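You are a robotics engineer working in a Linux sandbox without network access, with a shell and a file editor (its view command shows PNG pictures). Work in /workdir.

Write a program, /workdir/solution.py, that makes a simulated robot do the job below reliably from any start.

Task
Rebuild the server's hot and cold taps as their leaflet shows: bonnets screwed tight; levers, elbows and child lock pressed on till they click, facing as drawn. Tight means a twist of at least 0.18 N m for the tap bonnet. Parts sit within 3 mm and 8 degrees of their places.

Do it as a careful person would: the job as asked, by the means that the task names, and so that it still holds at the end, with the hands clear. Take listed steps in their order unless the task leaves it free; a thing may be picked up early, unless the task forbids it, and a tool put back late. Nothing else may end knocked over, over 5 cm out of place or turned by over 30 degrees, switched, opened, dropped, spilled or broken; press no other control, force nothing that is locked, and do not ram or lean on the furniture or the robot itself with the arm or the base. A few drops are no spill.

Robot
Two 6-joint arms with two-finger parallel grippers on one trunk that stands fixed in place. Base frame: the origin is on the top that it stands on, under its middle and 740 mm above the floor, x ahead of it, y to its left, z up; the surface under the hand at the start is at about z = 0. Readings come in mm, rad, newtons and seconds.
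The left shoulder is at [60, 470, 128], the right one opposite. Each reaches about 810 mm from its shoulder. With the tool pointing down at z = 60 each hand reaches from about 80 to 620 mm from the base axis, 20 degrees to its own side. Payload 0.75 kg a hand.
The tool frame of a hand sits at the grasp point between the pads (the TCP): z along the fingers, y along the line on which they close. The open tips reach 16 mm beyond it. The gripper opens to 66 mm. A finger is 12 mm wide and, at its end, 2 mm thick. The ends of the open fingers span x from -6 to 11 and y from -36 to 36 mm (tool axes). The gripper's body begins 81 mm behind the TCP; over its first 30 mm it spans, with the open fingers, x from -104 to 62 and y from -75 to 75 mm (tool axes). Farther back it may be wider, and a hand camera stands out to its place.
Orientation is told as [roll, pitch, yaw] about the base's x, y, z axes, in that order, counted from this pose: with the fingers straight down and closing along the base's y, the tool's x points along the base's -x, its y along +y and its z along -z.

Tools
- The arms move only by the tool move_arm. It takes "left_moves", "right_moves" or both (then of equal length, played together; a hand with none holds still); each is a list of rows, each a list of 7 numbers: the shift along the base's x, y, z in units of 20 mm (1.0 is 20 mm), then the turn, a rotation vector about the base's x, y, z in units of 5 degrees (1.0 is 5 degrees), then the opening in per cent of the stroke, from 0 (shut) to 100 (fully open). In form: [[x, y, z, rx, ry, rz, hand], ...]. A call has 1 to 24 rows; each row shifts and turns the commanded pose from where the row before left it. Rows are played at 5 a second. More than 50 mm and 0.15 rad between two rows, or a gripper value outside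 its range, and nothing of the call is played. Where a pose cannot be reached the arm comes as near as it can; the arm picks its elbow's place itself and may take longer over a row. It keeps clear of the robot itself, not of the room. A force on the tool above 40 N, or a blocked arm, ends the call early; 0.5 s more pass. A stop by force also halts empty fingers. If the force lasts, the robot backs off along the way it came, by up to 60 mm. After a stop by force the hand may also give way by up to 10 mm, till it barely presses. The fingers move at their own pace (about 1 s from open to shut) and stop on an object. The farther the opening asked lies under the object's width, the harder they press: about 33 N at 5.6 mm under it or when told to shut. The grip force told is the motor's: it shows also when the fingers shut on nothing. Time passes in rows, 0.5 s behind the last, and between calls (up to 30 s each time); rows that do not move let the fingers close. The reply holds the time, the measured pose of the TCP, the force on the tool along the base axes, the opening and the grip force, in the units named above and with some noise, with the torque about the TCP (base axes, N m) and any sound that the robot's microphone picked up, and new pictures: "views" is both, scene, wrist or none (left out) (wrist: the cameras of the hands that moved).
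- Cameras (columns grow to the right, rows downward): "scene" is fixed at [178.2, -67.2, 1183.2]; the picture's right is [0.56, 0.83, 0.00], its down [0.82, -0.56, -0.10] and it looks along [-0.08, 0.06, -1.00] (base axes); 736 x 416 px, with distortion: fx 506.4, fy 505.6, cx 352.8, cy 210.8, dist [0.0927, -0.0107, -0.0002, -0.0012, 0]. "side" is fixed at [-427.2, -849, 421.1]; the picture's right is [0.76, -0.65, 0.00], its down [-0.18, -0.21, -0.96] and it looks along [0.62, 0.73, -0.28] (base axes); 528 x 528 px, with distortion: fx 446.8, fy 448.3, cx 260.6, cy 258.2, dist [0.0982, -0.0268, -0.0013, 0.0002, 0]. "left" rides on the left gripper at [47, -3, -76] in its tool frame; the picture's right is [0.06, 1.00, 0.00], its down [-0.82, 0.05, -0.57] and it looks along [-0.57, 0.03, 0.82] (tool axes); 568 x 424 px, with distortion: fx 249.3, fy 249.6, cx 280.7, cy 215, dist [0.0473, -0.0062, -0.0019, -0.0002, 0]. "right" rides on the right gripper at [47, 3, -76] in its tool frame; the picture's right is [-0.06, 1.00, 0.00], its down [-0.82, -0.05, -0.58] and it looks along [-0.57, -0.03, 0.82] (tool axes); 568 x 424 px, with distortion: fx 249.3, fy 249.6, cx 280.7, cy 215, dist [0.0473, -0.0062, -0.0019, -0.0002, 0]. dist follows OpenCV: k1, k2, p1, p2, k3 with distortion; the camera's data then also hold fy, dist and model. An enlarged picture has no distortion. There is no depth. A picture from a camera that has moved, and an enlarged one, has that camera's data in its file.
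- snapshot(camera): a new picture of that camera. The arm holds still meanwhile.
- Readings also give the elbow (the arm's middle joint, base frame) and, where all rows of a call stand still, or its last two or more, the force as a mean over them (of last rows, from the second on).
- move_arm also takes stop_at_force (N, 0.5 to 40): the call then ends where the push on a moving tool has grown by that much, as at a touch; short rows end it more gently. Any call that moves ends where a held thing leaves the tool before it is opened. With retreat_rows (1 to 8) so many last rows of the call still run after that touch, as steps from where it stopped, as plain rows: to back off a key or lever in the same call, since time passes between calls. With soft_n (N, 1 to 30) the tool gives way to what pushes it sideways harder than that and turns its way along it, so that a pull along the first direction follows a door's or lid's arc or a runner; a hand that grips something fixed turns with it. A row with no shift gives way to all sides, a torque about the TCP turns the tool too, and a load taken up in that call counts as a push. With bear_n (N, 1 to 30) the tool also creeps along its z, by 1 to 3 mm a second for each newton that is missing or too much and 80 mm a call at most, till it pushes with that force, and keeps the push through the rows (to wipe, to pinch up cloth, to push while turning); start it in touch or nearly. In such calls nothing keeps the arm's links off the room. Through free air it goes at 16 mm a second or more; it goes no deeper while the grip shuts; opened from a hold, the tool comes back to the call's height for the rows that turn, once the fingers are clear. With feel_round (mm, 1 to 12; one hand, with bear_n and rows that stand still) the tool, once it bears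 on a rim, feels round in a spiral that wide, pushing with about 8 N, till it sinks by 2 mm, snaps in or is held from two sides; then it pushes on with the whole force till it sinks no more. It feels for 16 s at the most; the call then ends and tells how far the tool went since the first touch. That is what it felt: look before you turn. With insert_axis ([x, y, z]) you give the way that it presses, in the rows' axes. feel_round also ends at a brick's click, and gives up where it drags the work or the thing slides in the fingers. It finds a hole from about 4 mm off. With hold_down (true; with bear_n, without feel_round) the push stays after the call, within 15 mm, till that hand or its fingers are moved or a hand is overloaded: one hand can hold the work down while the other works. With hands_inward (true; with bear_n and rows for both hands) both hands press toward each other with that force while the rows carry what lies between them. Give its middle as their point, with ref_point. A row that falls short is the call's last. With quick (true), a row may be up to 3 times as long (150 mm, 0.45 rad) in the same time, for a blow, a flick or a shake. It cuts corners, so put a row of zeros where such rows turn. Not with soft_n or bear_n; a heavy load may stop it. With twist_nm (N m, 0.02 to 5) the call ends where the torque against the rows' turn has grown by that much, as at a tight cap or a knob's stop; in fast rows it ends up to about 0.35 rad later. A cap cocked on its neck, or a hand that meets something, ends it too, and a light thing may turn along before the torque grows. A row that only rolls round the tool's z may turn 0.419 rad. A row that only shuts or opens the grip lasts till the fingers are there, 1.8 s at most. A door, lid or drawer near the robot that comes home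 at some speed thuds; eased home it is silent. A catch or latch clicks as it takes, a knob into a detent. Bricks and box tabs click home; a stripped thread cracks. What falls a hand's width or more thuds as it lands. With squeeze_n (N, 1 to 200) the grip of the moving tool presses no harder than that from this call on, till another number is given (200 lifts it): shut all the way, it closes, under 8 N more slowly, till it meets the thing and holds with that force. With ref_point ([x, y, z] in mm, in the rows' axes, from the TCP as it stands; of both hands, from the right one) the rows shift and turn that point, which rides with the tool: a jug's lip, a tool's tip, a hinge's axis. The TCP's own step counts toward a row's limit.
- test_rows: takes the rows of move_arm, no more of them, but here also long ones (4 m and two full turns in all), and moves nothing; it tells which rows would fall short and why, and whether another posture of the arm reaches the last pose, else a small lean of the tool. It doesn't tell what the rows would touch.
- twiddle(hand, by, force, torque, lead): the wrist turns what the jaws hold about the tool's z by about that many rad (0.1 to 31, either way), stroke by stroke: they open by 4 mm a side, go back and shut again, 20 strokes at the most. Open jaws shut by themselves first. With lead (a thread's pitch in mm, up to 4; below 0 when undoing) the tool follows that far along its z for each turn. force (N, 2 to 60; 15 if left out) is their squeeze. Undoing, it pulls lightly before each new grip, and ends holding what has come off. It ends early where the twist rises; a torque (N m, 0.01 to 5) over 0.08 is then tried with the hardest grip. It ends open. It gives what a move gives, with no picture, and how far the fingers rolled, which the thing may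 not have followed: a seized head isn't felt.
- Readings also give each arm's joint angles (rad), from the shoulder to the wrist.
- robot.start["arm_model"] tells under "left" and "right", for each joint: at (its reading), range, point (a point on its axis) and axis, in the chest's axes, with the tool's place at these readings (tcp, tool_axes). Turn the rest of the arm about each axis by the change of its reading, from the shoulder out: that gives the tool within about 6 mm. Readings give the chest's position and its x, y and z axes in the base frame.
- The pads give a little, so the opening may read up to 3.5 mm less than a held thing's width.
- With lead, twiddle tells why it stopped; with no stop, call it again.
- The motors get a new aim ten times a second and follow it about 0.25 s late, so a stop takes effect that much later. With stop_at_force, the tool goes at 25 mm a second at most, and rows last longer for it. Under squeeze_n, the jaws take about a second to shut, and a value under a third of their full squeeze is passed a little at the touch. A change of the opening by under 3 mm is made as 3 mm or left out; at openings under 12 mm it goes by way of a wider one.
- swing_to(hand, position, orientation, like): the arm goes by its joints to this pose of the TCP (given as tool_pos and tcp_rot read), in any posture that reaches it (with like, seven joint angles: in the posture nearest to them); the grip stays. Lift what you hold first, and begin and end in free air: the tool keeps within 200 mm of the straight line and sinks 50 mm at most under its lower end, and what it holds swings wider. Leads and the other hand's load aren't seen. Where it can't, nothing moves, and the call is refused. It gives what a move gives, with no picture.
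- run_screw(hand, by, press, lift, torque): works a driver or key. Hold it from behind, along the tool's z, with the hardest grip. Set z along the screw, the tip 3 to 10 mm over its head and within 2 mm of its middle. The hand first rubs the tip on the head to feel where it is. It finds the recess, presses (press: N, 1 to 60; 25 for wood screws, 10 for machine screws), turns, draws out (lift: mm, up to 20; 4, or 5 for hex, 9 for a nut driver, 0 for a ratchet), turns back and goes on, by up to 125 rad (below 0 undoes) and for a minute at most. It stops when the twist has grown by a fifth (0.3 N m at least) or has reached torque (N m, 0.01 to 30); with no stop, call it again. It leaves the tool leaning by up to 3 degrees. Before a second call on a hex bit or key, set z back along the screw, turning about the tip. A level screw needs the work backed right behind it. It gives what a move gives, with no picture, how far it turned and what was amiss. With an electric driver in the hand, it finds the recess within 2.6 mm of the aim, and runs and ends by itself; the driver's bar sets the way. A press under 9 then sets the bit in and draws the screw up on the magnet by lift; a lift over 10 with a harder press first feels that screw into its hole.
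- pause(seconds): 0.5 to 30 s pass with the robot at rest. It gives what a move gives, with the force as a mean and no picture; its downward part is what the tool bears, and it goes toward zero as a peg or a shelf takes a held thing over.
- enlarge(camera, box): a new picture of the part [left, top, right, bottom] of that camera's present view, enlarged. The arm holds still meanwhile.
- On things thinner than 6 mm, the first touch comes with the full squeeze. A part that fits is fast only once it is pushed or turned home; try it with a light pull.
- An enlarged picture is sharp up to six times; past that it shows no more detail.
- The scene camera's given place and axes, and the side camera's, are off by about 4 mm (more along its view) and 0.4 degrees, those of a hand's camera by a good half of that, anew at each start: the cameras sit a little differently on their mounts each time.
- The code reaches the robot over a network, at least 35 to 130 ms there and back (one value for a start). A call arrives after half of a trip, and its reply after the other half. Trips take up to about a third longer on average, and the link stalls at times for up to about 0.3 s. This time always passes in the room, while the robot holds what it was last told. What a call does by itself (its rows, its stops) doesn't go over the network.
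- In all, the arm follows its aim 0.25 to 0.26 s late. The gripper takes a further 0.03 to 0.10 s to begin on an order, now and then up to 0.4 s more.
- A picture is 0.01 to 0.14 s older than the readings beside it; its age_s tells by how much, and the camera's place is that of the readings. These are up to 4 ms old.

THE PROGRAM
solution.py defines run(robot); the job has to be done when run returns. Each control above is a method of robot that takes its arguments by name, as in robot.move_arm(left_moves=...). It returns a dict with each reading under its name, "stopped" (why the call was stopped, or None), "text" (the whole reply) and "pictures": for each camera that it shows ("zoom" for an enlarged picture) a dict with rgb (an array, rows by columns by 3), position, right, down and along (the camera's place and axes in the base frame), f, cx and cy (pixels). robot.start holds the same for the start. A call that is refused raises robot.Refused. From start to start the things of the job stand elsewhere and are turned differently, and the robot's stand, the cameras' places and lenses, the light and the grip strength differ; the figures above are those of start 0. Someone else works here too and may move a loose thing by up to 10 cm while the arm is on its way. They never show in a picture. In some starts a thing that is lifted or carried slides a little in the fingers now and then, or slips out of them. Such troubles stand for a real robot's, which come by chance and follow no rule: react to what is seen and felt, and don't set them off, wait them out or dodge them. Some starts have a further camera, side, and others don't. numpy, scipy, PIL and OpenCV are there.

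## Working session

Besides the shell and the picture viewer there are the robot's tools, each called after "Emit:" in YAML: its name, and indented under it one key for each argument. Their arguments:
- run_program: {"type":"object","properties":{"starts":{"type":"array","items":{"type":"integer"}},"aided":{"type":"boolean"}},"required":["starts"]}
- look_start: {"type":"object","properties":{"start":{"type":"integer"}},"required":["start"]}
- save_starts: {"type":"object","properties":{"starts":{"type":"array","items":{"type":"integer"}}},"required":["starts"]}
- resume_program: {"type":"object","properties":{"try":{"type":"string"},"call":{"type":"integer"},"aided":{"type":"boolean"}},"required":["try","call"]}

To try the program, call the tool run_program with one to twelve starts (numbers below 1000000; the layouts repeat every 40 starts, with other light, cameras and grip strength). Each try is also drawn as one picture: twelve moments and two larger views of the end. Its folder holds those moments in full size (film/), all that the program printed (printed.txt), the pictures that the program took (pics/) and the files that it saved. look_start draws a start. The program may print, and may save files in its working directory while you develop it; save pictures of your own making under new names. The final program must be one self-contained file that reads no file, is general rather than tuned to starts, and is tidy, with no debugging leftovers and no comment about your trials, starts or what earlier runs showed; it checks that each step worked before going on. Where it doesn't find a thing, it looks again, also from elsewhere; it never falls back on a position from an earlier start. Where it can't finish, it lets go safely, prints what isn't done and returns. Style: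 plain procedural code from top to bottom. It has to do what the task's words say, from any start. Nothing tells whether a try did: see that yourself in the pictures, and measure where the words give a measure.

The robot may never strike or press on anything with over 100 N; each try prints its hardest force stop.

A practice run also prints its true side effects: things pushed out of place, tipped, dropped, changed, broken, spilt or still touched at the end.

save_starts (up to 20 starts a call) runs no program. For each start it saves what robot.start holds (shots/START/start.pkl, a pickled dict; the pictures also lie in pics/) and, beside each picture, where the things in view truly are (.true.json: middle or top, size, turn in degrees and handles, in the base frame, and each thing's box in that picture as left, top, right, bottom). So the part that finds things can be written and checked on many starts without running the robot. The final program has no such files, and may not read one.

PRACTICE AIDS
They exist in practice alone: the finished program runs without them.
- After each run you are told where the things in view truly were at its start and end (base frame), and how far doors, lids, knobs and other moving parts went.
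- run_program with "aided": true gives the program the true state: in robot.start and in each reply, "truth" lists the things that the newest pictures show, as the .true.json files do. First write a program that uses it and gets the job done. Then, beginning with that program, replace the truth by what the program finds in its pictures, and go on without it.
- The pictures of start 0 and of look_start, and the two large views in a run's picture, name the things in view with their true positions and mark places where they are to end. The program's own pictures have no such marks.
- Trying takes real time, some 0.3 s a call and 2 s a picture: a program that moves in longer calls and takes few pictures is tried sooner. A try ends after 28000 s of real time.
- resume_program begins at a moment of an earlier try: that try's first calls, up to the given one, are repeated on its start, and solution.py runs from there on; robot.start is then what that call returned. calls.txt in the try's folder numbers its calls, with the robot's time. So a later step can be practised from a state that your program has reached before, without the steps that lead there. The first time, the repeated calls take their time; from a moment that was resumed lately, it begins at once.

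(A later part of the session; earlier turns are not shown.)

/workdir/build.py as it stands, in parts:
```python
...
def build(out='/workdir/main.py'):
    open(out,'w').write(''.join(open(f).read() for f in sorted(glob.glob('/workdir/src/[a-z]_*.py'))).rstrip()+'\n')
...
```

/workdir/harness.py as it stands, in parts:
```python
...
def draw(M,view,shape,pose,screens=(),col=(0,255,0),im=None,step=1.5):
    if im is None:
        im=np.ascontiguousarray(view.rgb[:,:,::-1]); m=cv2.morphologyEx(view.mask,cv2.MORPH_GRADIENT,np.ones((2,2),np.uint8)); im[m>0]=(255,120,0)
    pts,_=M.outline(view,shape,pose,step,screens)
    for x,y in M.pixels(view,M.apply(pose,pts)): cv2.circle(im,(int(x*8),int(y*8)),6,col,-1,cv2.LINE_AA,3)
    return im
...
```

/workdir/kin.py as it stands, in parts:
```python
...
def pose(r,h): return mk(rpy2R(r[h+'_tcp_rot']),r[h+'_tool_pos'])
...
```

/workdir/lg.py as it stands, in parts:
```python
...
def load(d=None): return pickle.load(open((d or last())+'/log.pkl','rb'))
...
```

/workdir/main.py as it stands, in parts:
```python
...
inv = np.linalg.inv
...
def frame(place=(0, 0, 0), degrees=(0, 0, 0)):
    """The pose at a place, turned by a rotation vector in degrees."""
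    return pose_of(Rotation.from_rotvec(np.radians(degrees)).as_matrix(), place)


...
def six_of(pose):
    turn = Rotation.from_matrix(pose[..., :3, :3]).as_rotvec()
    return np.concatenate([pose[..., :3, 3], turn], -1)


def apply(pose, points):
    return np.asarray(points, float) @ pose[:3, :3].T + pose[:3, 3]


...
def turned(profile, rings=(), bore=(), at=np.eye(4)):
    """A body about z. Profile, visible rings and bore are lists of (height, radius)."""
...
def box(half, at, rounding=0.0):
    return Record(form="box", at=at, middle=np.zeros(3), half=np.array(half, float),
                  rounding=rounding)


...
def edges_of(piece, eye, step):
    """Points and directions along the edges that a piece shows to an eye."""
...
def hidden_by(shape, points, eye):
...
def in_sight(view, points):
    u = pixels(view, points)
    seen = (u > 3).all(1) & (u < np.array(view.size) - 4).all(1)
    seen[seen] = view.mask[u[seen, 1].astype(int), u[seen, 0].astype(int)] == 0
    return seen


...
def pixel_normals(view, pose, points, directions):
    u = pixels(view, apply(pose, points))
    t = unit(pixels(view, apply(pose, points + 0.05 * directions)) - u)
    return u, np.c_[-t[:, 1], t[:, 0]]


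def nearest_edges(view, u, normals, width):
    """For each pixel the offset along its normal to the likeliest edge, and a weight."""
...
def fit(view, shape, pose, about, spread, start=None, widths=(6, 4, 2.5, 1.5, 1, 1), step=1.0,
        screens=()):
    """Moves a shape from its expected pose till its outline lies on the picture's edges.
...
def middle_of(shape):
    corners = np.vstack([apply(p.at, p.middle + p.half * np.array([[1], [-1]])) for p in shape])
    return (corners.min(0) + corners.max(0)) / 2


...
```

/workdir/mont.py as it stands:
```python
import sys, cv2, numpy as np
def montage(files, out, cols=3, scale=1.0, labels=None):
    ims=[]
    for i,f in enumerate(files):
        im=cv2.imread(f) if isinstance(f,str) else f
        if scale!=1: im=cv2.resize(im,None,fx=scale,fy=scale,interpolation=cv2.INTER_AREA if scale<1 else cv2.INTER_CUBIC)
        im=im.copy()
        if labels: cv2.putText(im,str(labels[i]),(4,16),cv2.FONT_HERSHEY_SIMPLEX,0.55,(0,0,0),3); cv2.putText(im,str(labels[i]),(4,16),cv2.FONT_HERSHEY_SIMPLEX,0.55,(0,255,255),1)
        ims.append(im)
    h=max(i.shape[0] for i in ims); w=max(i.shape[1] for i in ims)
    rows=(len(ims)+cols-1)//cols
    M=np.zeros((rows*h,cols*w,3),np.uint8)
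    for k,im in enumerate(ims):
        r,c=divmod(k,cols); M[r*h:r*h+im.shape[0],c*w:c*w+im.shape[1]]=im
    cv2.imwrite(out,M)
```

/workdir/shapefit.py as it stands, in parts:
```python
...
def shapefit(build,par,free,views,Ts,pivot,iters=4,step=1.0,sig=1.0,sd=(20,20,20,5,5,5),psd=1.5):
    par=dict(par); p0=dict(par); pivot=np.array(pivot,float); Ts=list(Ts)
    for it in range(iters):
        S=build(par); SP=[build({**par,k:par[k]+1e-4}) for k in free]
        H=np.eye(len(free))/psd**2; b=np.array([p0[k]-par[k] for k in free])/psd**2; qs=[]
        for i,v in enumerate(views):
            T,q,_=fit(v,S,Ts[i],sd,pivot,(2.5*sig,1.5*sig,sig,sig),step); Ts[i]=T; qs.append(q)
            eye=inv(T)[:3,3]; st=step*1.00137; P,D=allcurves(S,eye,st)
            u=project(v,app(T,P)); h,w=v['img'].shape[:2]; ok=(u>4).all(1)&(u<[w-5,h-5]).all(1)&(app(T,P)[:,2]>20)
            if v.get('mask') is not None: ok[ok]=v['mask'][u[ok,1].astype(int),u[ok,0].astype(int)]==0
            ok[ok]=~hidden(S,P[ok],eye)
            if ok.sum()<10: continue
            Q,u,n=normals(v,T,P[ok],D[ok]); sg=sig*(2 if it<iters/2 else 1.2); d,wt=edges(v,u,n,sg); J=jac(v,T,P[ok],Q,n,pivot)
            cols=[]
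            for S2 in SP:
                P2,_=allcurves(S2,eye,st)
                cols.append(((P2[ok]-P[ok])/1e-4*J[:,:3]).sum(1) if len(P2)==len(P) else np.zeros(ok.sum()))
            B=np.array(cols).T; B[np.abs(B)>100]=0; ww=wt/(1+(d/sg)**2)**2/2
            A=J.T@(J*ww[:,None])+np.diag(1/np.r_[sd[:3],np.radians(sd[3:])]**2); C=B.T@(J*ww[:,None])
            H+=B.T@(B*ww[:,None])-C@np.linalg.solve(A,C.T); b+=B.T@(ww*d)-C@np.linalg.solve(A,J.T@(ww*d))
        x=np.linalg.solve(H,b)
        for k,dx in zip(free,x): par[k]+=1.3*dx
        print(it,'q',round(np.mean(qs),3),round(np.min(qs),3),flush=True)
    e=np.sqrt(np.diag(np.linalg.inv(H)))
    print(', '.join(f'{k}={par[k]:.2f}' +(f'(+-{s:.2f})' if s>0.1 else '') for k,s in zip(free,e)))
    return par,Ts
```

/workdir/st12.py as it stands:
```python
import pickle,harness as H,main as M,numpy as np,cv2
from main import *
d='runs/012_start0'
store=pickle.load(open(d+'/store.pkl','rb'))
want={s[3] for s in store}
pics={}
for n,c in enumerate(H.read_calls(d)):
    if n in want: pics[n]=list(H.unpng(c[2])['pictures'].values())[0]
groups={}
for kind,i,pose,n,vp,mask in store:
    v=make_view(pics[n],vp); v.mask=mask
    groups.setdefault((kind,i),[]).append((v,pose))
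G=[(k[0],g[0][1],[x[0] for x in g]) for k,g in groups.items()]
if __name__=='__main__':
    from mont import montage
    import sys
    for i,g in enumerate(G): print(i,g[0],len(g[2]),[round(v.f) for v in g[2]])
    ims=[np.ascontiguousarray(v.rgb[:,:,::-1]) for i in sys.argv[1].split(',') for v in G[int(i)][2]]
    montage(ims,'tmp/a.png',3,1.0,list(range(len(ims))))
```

View /workdir/tmp/a.png

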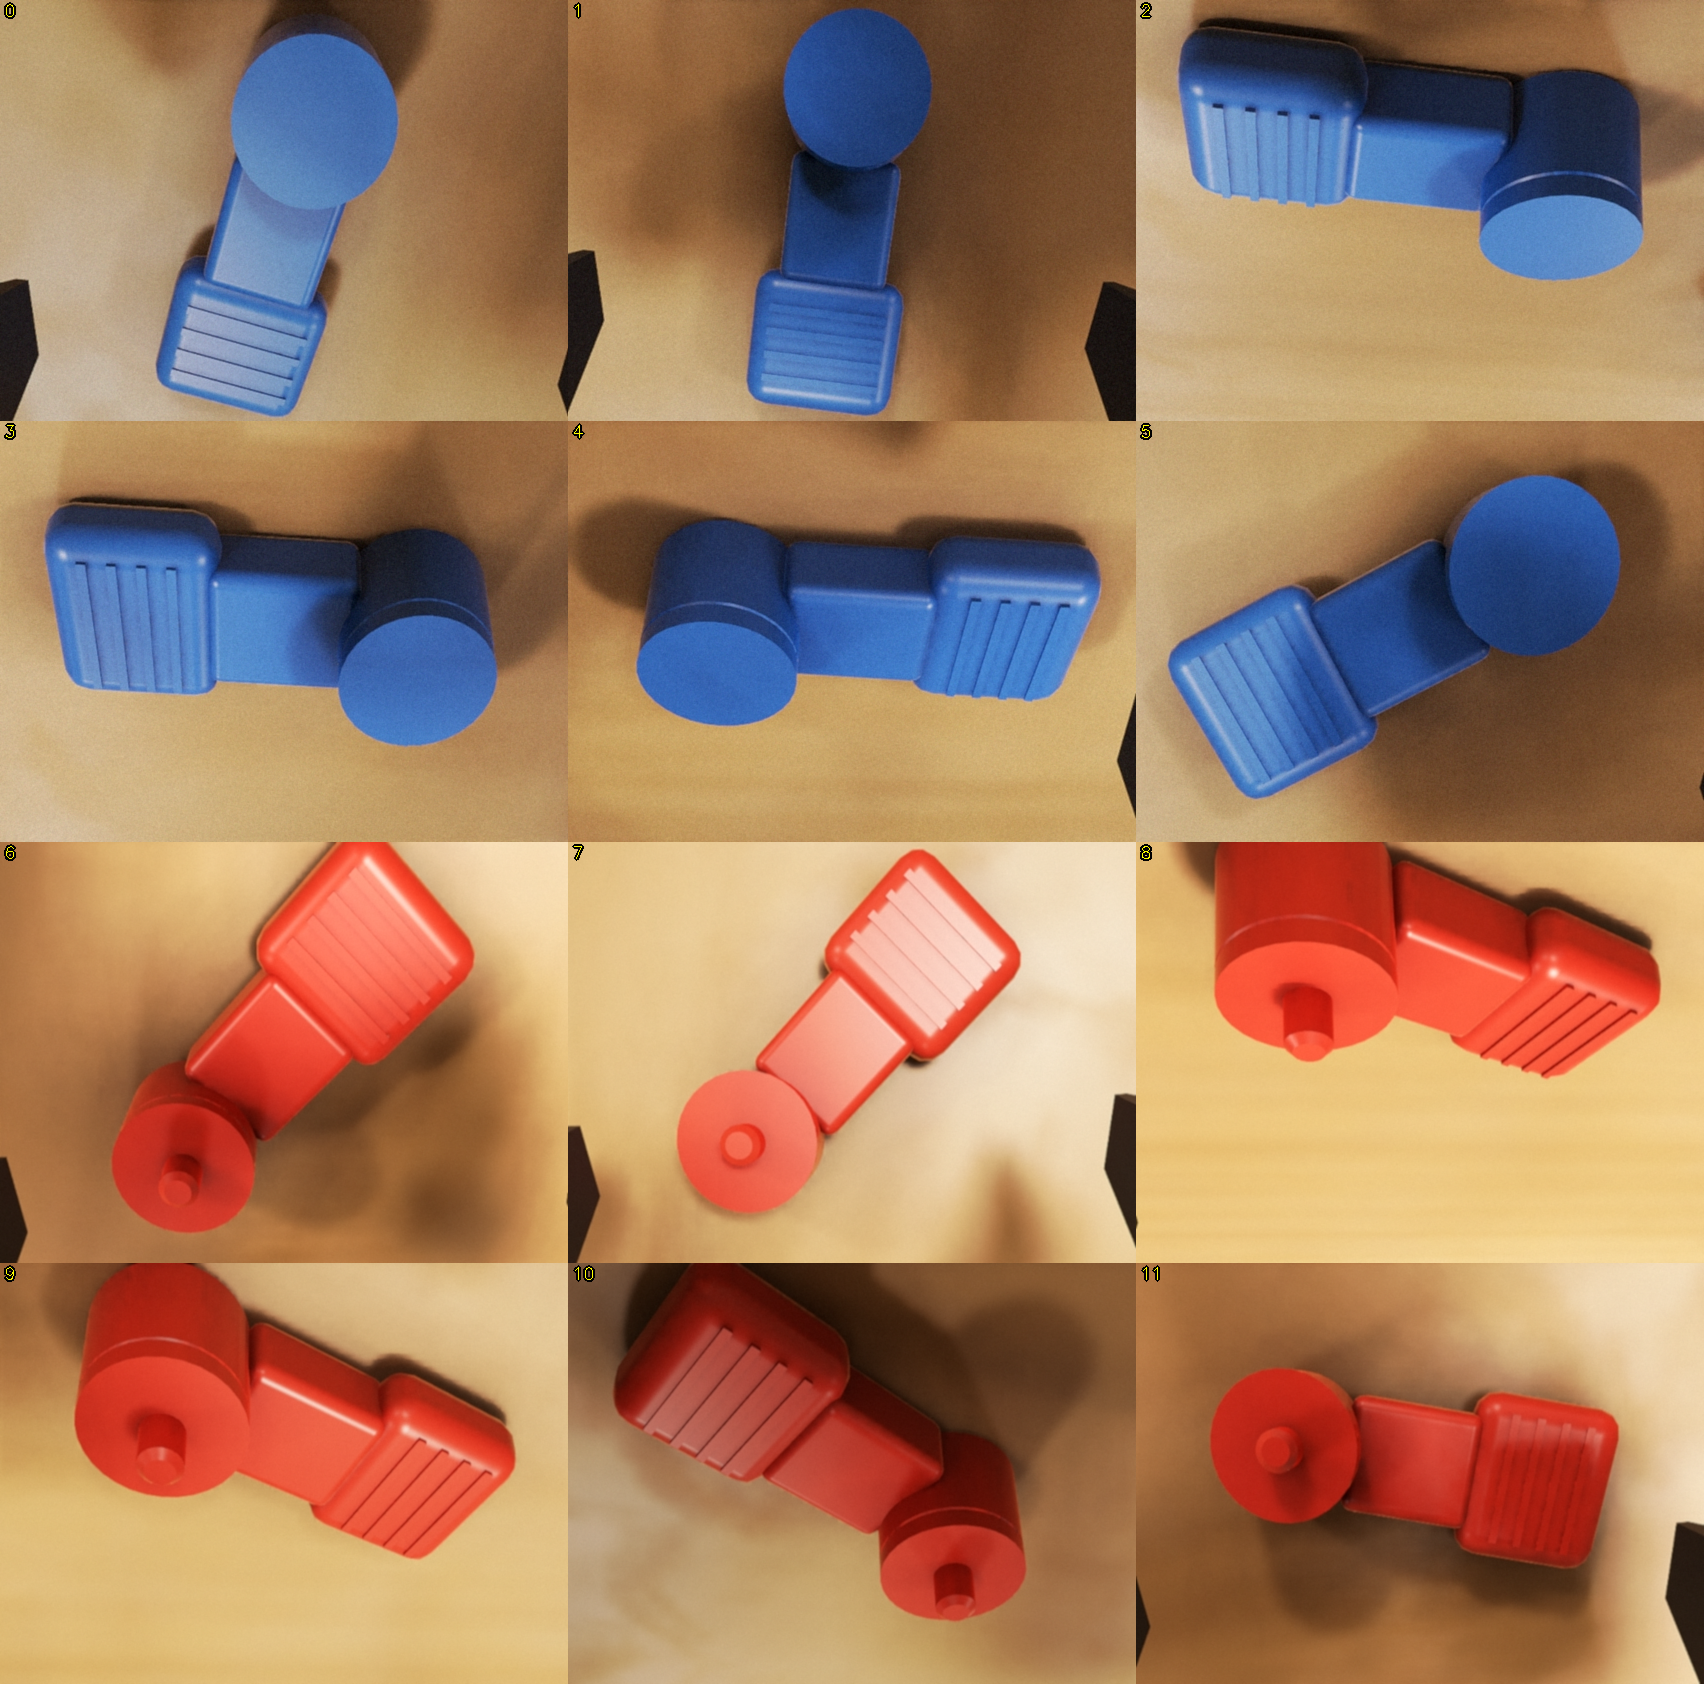

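```bash
cd /workdir && cat > sfit.py <<'E'
import main as M,numpy as np,cv2,harness as H
from main import *
def allc(S,eye,st): return [np.vstack(x) for x in zip(*(edges_of(p,eye,st) for p in S))]
def shapefit(build,par,free,views,Ts,iters=6,step=0.5,sig=1.5,sd=(2,2,.4,.2,.2,4),psd=1.5,z0=None):
    par=dict(par); p0=dict(par); Ts=[t.copy() for t in Ts]; T0=[t.copy() for t in Ts]
    for it in range(iters):
        S=build(par); SP=[build({**par,k:par[k]+1e-4}) for k in free]
        Hh=np.eye(len(free))/psd**2; b=np.array([p0[k]-par[k] for k in free])/psd**2; qs=[]
        for i,v in enumerate(views):
            about=frame(apply(T0[i],middle_of(S)))
            f=M.fit(v,S,T0[i],about,sd,Ts[i],(9,6,4,2.5,1.5,1.5) if it<2 else (3,2,1.5,1.5),step); T=Ts[i]=f.pose; qs.append(f.quality)
            eye=apply(inv(T),v.pose[:3,3]); st=step*1.00137; P,D=allc(S,eye,st)
            ok=in_sight(v,apply(T,P)); ok[ok]=~hidden_by(S,P[ok],eye)
            if ok.sum()<10: continue
            u,n=pixel_normals(v,T,P[ok],D[ok]); sg=sig*(3 if it<iters/3 else 2 if it<iters*2/3 else 1); d,wt=nearest_edges(v,u,n,sg)
            W=apply(T,P[ok]); p=apply(inv(v.pose),W); pull=np.c_[n,-np.sum(n*p[:,:2],1)/p[:,2]]*v.f/p[:,2:]; pw=pull@v.pose[:3,:3].T
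            J=np.c_[pw,np.cross(W-about[:3,3],pw)]; pl=pw@T[:3,:3]; cols=[]
            for S2 in SP:
                P2,_=allc(S2,eye,st); cols.append(((P2[ok]-P[ok])/1e-4*pl).sum(1) if len(P2)==len(P) else np.zeros(ok.sum()))
            B=np.array(cols).T; B[np.abs(B)>100]=0; ww=wt/(1+(d/sg)**2)**2/2/sg**2
            A=J.T@(J*ww[:,None])+np.diag(1/np.r_[sd[:3],np.radians(sd[3:])]**2); C=B.T@(J*ww[:,None])
            so=six_of(inv(about)@T@inv(T0[i])@about); g=J.T@(ww*d)-so/np.r_[sd[:3],np.radians(sd[3:])]**2
            Hh+=B.T@(B*ww[:,None])-C@np.linalg.solve(A,C.T); b+=B.T@(ww*d)-C@np.linalg.solve(A,g)
        x=np.linalg.solve(Hh,b)
        for k,dx in zip(free,x): par[k]+=1.3*dx
    print('q',np.round(qs,2))
    e=np.sqrt(np.diag(np.linalg.inv(Hh)))
    print(', '.join(f'{k}={par[k]:.2f}' +(f'(+-{s:.2f})' if s>0.1 else '') for k,s in zip(free,e)))
    print('pos',np.array([t[:3,3] for t in Ts]).round(1).tolist())
    return par,Ts
def show(S,views,Ts,cols=3,scale=1.0,extra=()):
    from mont import montage
    montage([H.draw(M,v,S,T,step=1.0) for v,T in zip(views,Ts)]+list(extra),'tmp/a.png',cols,scale)
E
cat > t15.py <<'E'
from st12 import G
from sfit import *
def lever(p,peg=False):
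    S=[turned([(0,p['r']),(p['h'],p['r'])],[(0,p['r']),(p['h'],p['r'])]),
       box(((p['a1']-p['a0'])/2,p['aw'],(p['az1']-p['az0'])/2),frame((-(p['a0']+p['a1'])/2,0,(p['az1']+p['az0'])/2)),p['ar']),
       box(((p['b1']-p['b0'])/2,p['bw'],(p['bz1']-p['bz0'])/2),frame((-(p['b0']+p['b1'])/2,0,(p['bz1']+p['bz0'])/2)),p['br'])]
    return S+[turned([(p['h'],p['pr']),(p['p1'],p['pr']),(p['p2'],p['pr2'])],[(p['p2'],p['pr2'])])]*peg
par=dict(r=11,h=19,a0=9,a1=33,aw=8,az0=0,az1=8,ar=1.2,b0=30,b1=52,bw=13,bz0=0,bz1=8,br=3,pr=3,p1=24.7,p2=26,pr2=2)
free='r h a0 aw az0 az1 ar b0 b1 bw bz0 bz1 br'.split()
k,T,V=G[2]; par,Ts=shapefit(lever,par,free,V,[T]*6,iters=9)
k,T,V2=G[10]; par2,Ts2=shapefit(lambda p:lever(p,True),par,free+['pr','p1','p2','pr2'],V2,[T]*6,iters=9)
show(lever(par2,True),V2,Ts2,3,0.8,[H.draw(M,v,lever(par),T,step=1.0) for v,T in zip(V[2:5],Ts[2:5])])
E
python t15.py
```

```text
q [0.85 0.88 0.81 0.89 0.84 0.84]
r=11.01, h=18.62, a0=9.19, aw=8.90, az0=-0.20(+-0.15), az1=10.22(+-0.13), ar=1.30(+-0.22), b0=28.37(+-0.13), b1=51.77, bw=12.84, bz0=-0.37(+-0.22), bz1=10.28(+-0.16), br=3.47(+-0.26)
pos [[47.8, 327.6, 0.0], [47.9, 327.8, -0.1], [47.0, 328.0, -0.8], [46.6, 327.9, -0.3], [48.5, 327.3, -0.4], [47.8, 327.8, 0.4]]
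q [0.88 0.91 0.83 0.81 0.87 0.87]
r=11.02, h=18.58, a0=8.69(+-0.10), aw=8.96, az0=-0.31(+-0.17), az1=10.23(+-0.16), ar=1.48(+-0.25), b0=28.16(+-0.13), b1=51.88, bw=12.95, bz0=-0.50(+-0.18), bz1=10.35(+-0.18), br=3.76(+-0.25), pr=3.01, p1=24.70(+-1.50), p2=25.63(+-0.11), pr2=1.99
pos [[22.8, -280.3, 0.5], [22.6, -280.3, -0.6], [24.0, -280.5, -0.7], [23.9, -280.3, -0.1], [21.6, -280.9, -0.4], [22.3, -280.5, 0.0]]
```

View /workdir/tmp/a.png

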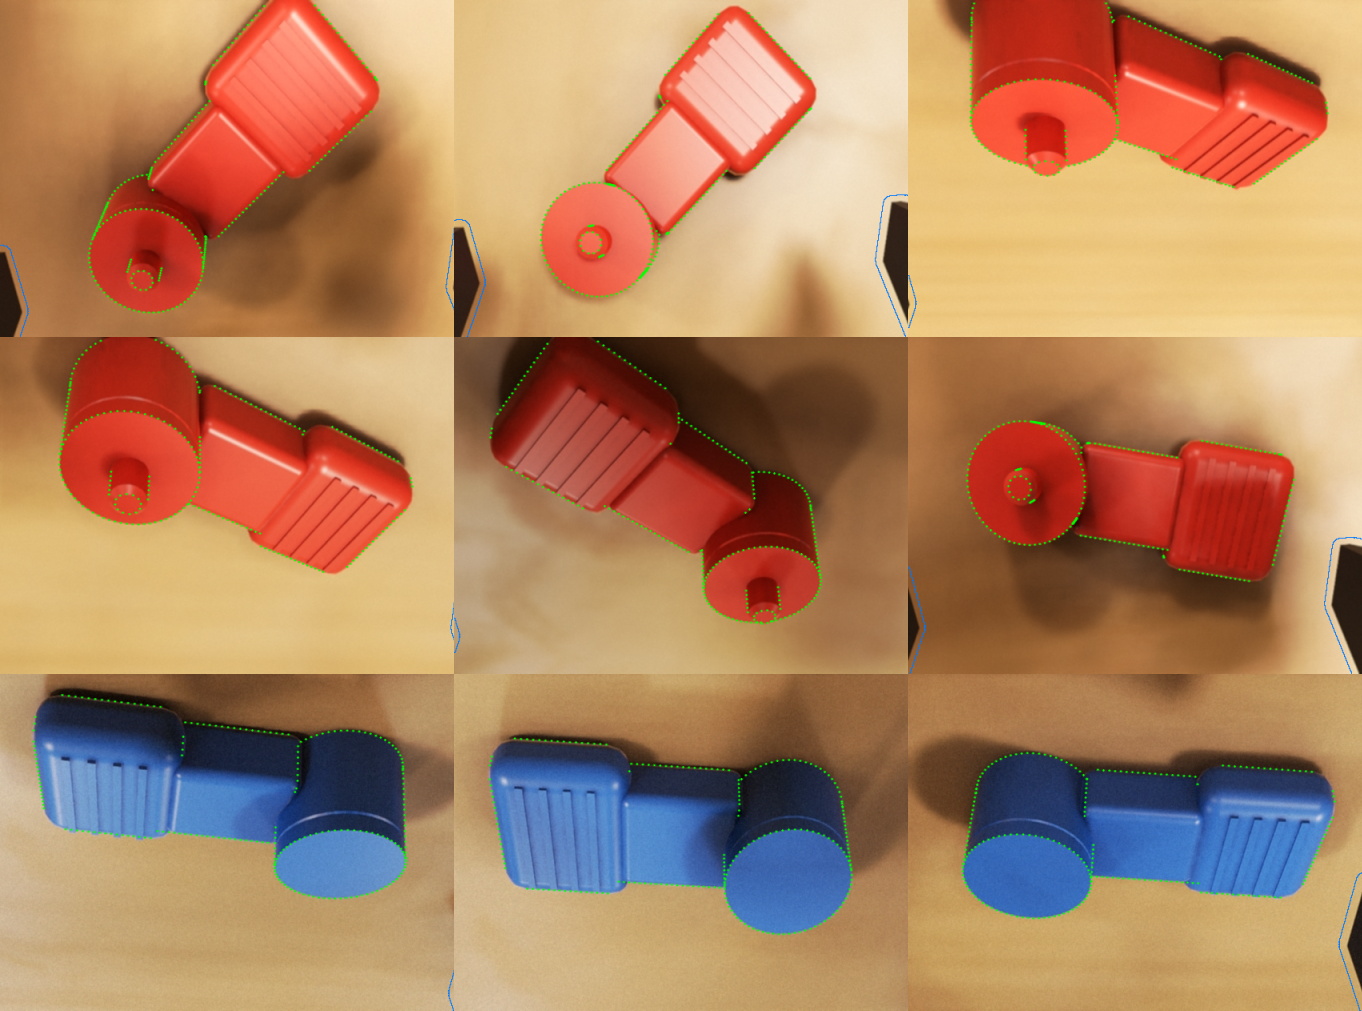

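```bash
cd /workdir && python st12.py 0,1,3,7 >/dev/null && python -c "
import cv2; i=cv2.imread('tmp/a.png'); cv2.imwrite('tmp/b.png',cv2.resize(i,None,fx=.8,fy=.8,interpolation=cv2.INTER_AREA))" && python st12.py 4,6,9 > /dev/null && python -c "
import cv2; i=cv2.imread('tmp/a.png'); cv2.imwrite('tmp/a.png',cv2.resize(i,None,fx=.8,fy=.8,interpolation=cv2.INTER_AREA))"
```

```text
(no output)
```

View /workdir/tmp/b.png

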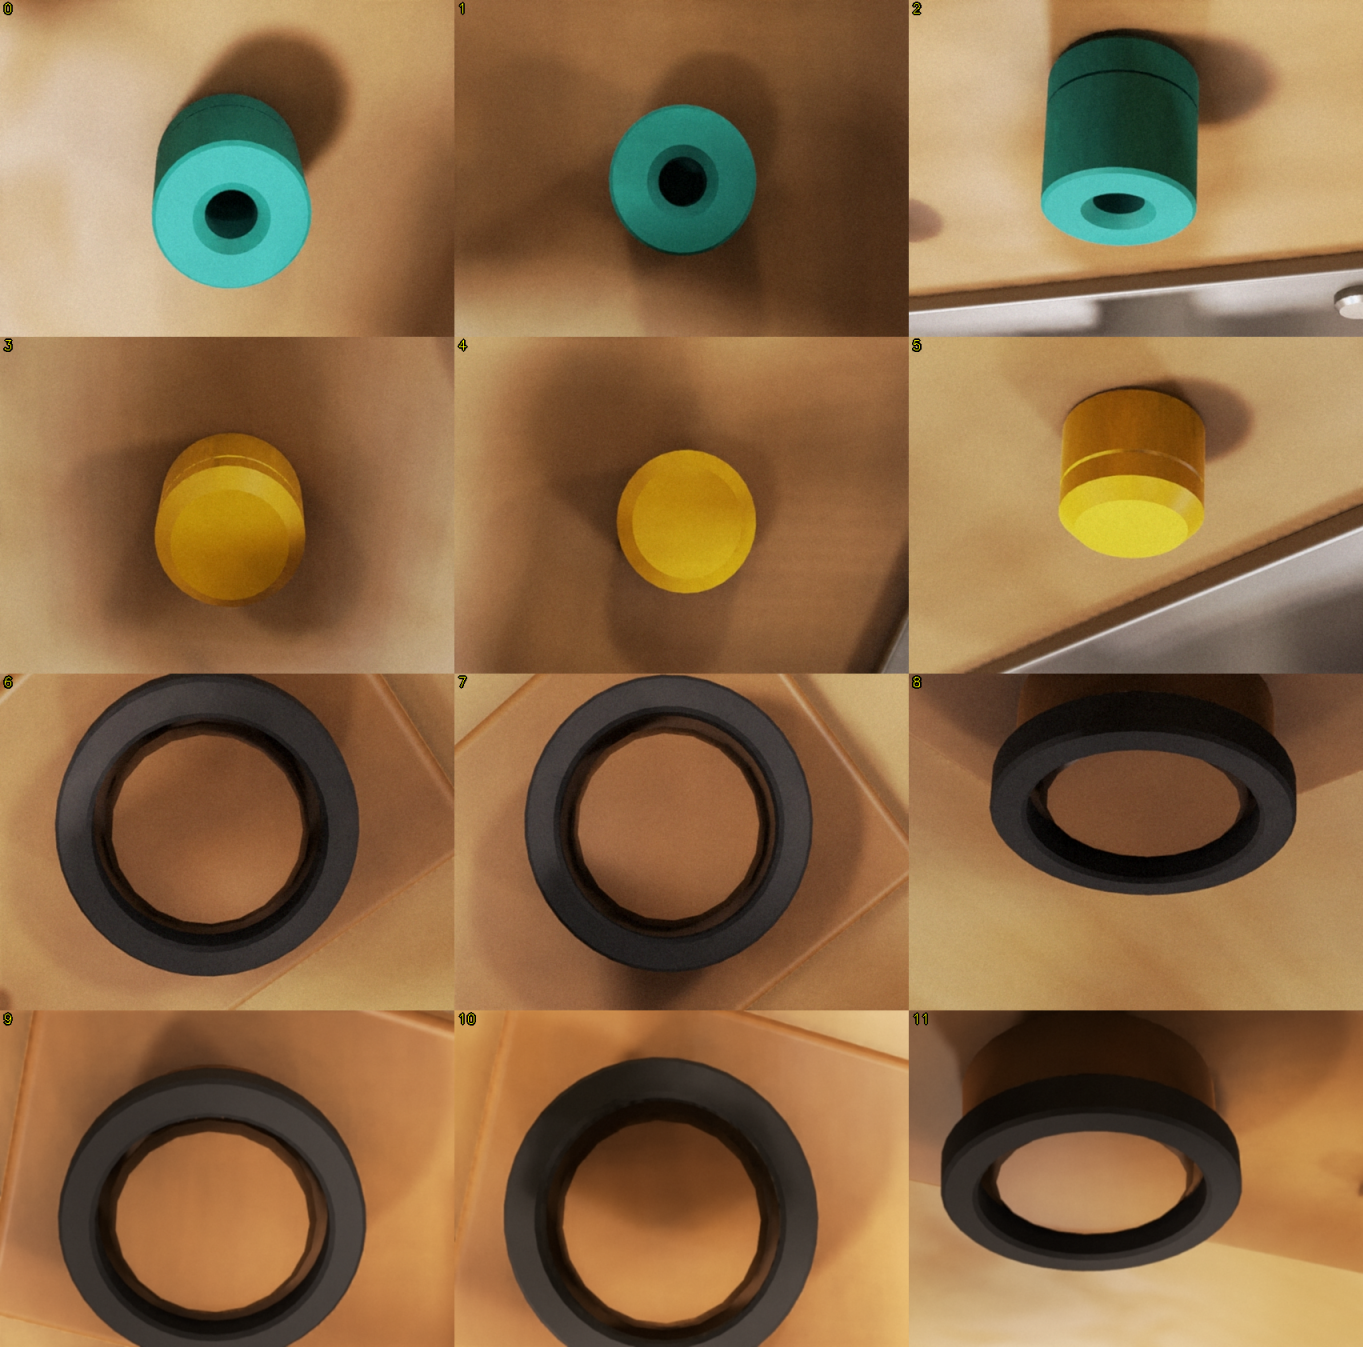

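View /workdir/tmp/a.png

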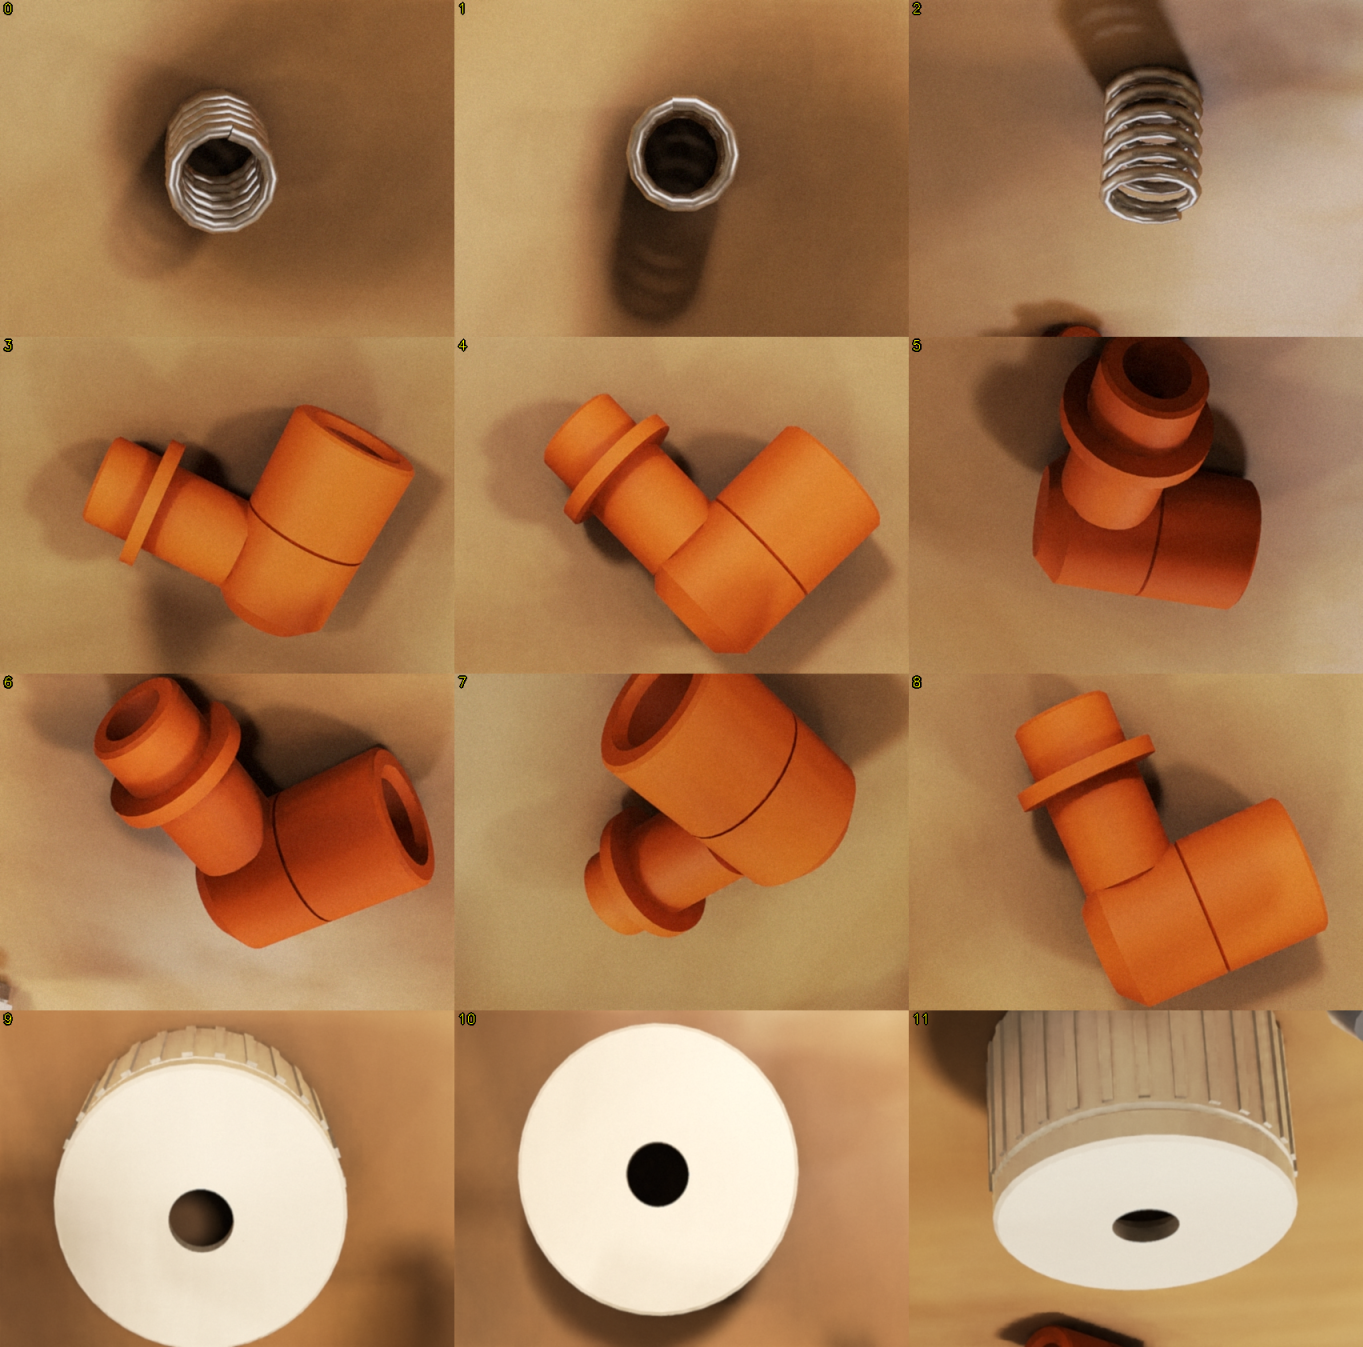

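```bash
cd /workdir && cat > t16.py <<'E'
from st12 import G
from sfit import *
import json,glob
seen=set()
for f in glob.glob('shots/0/pics/*scene*.true.json'):
    for t in json.load(open(f))['things']:
        if t['name'] not in seen: seen.add(t['name']); print(t['name'],t.get('size'),t.get('foot_top_z'),t['tilt'])
ims=[]
def go(name,idx,build,par,free=None,T=None,**k):
    V=[v for i in idx for v in G[i][2]]; Ts=[G[i][1] if T is None else T for i in idx for v in G[i][2]]
    print(name); par,Ts=shapefit(build,par,free or list(par),V,Ts,iters=9,**k)
    ims.extend([H.draw(M,v,build(par),T,step=1.0) for v,T in list(zip(V,Ts))[:3:2]])
go('cup',[0],lambda p:[turned([(0,p['r']-p['z0']),(p['z0'],p['r']),(p['h']-.4,p['r'])],[(p['z0'],p['r']),(p['h']-.4,p['r']),(p['h'],p['r1']),(p['h2'],p['r2'])],[(p['h2'],p['r2']),(p['h'],p['r1'])])],dict(r=9.9,z0=2,h=20,r1=4.75,h2=18.8,r2=3.25))
go('lock',[1],lambda p:[turned([(p['z0'],p['r']),(p['h1'],p['r']),(p['h'],p['r1'])],[(p['z0'],p['r']),(p['h1'],p['r']),(p['h'],p['r1'])])],dict(z0=.3,r=9,h1=11.55,h=13.6,r1=7))
go('ring',[3,7],lambda p:[turned([(p['z0'],p['r']),(p['h'],p['r'])],[(p['z0'],p['r']),(p['h'],p['r'])],[(0,14.2)]),turned([(0,p['rb']),(p['hb'],p['rb'])],[(p['hb'],p['rb'])])],dict(z0=0.3,r=19.3,h=4.7,rb=12.2,hb=3))
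go('spring',[4],lambda p:[turned([(p['z0'],p['r']),(p['h'],p['r'])],[(p['z0'],p['r']),(p['h'],p['r']),(p['h'],p['r1'])],[(0,p['r1'])])],dict(z0=1,r=6.8,h=15,r1=5))
go('stem',[5,8],lambda p:[turned([(p['z0'],p['r']),(p['a'],p['r'])],[(p['z0'],p['r'])]),turned([(p['a'],p['R']),(p['b'],p['R'])],[(p['a'],p['R']),(p['b'],p['R'])]),turned([(p['b'],p['r']),(p['c'],p['r']),(p['h'],p['r1'])],[(p['h'],p['r1'])])],dict(z0=0,r=3,a=13.8,b=16.3,R=7,c=50.8,h=52,r1=1.83))
go('bonnet',[9],lambda p:[turned([(p['z0'],p['R']),(p['a'],p['R']),(p['a']+.01,p['r']),(p['h'],p['r'])],[(p['z0'],p['R']),(p['h'],p['r']),(p['h']+.3,p['r1'])],[(0,4)])],dict(z0=.5,R=19,a=19.5,r=18.5,h=22.5,r1=4))
def elbow(p):
    at=frame((0,0,p['zo']),(0,90,0))
    return [turned([(p['z0'],p['r']),(p['h1'],p['r']),(p['h'],p['r1'])],[(p['z0'],p['r']),(0,p['ri']),(p['g'],p['r'])],[(14,6),(14.1,-1)]),
      turned([(7,p['ro']),(p['l'],p['ro'])],[(p['l'],p['ro'])],(),at),turned([(p['a'],p['R']),(p['b'],p['R'])],[(p['a'],p['R']),(p['b'],p['R'])],(),at)]
go('elbow',[6],elbow,dict(z0=0.3,r=9,h1=24.9,h=27.9,r1=5.8,ri=6.6,g=14,ro=6.2,l=28.5,a=20,b=22.15,R=8.95,zo=20.35),free='r h1 h r1 ri g ro l a b R zo'.split(),sd=(2,2,.4,.5,.5,4))
from mont import montage
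montage(ims,'tmp/a.png',4,0.7)
E
python t16.py
```

```text
valve cup [20.0, 20.0, 20.0] [0.0, 20.0] 0
valve stem [14.0, 14.0, 52.0] [0.0, 52.0] 0
valve spring [14.0, 14.0, 16.0] [0.0, 16.0] 0
sealing ring [37.0, 37.0, 5.0] [18.0, 23.0] 0
tap bonnet [37.0, 37.0, 23.0] [0.0, 23.0] 0
red tap lever [26.0, 63.0, 26.0] [0.0, 26.0] 0
inlet elbow [18.0, 38.0, 28.0] [-3.0, 19.0] 90
blue tap lever [26.0, 63.0, 19.0] [0.0, 19.0] 0
child lock button [18.0, 18.0, 14.0] [0.0, 14.0] 0
tap parts block [150.0, 56.0, 20.0] [0.0, 21.0] 0
cup
q [0.93 0.9  0.33]
r=9.91, z0=2.52(+-0.70), h=20.47(+-0.59), r1=4.80, h2=19.11(+-0.60), r2=3.26
pos [[99.7, 120.5, 0.2], [100.0, 119.6, 0.2], [100.9, 119.5, 0.3]]
lock
q [0.85 0.8  0.88]
z0=-0.80(+-0.68), r=9.05, h1=10.81(+-0.60), h=12.83(+-0.59), r1=7.01
pos [[126.1, 63.8, 0.3], [125.8, 63.6, -0.1], [124.6, 65.0, -0.3]]
ring
q [0.86 0.93 0.75 0.8  0.92 0.76]
z0=0.37(+-0.52), r=18.47, h=4.41(+-0.50), rb=11.76, hb=2.44(+-0.51)
pos [[233.2, 353.1, 17.4], [233.3, 352.8, 17.2], [232.8, 352.5, 16.7], [295.5, -281.9, 18.9], [295.5, -281.6, 18.3], [295.7, -283.5, 19.4]]
spring
q [0.51 0.66 0.44]
z0=0.32(+-0.79), r=6.36, h=14.57(+-0.68), r1=5.03
pos [[341.7, 265.2, -0.1], [341.4, 265.2, 0.1], [340.9, 264.5, -0.1]]
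stem
q [0.8  0.82 0.86 0.81 0.84 0.74]
z0=-0.31(+-0.66), r=2.98, a=14.14(+-0.58), b=16.74(+-0.57), R=7.00, c=50.80(+-1.50), h=51.82(+-0.41), r1=1.80
pos [[364.1, 202.7, -0.0], [364.1, 202.3, -0.0], [362.8, 202.0, -0.3], [198.6, -123.8, 0.2], [198.3, -124.1, 0.0], [198.4, -123.1, 0.4]]
bonnet
q [0.74 0.97 0.78]
z0=0.41(+-0.76), R=18.74(+-0.12), a=19.50(+-1.50), r=18.52(+-0.12), h=22.06(+-0.62), r1=4.06
pos [[127.7, -110.8, 0.4], [127.4, -111.3, -0.2], [128.8, -110.9, 0.0]]
elbow
q [0.53 0.66 0.5  0.51 0.36 0.64]
r=8.94, h1=24.98(+-0.11), h=27.98(+-1.05), r1=5.87(+-1.08), ri=7.99, g=14.00, ro=6.10, l=28.92, a=20.34, b=22.35, R=8.79, zo=20.45
pos [[341.3, 381.6, 9.0], [341.8, 381.4, 9.0], [340.7, 378.6, 8.4], [339.9, 380.5, 9.2], [341.0, 383.2, 8.8], [341.3, 381.3, 9.1]]
```

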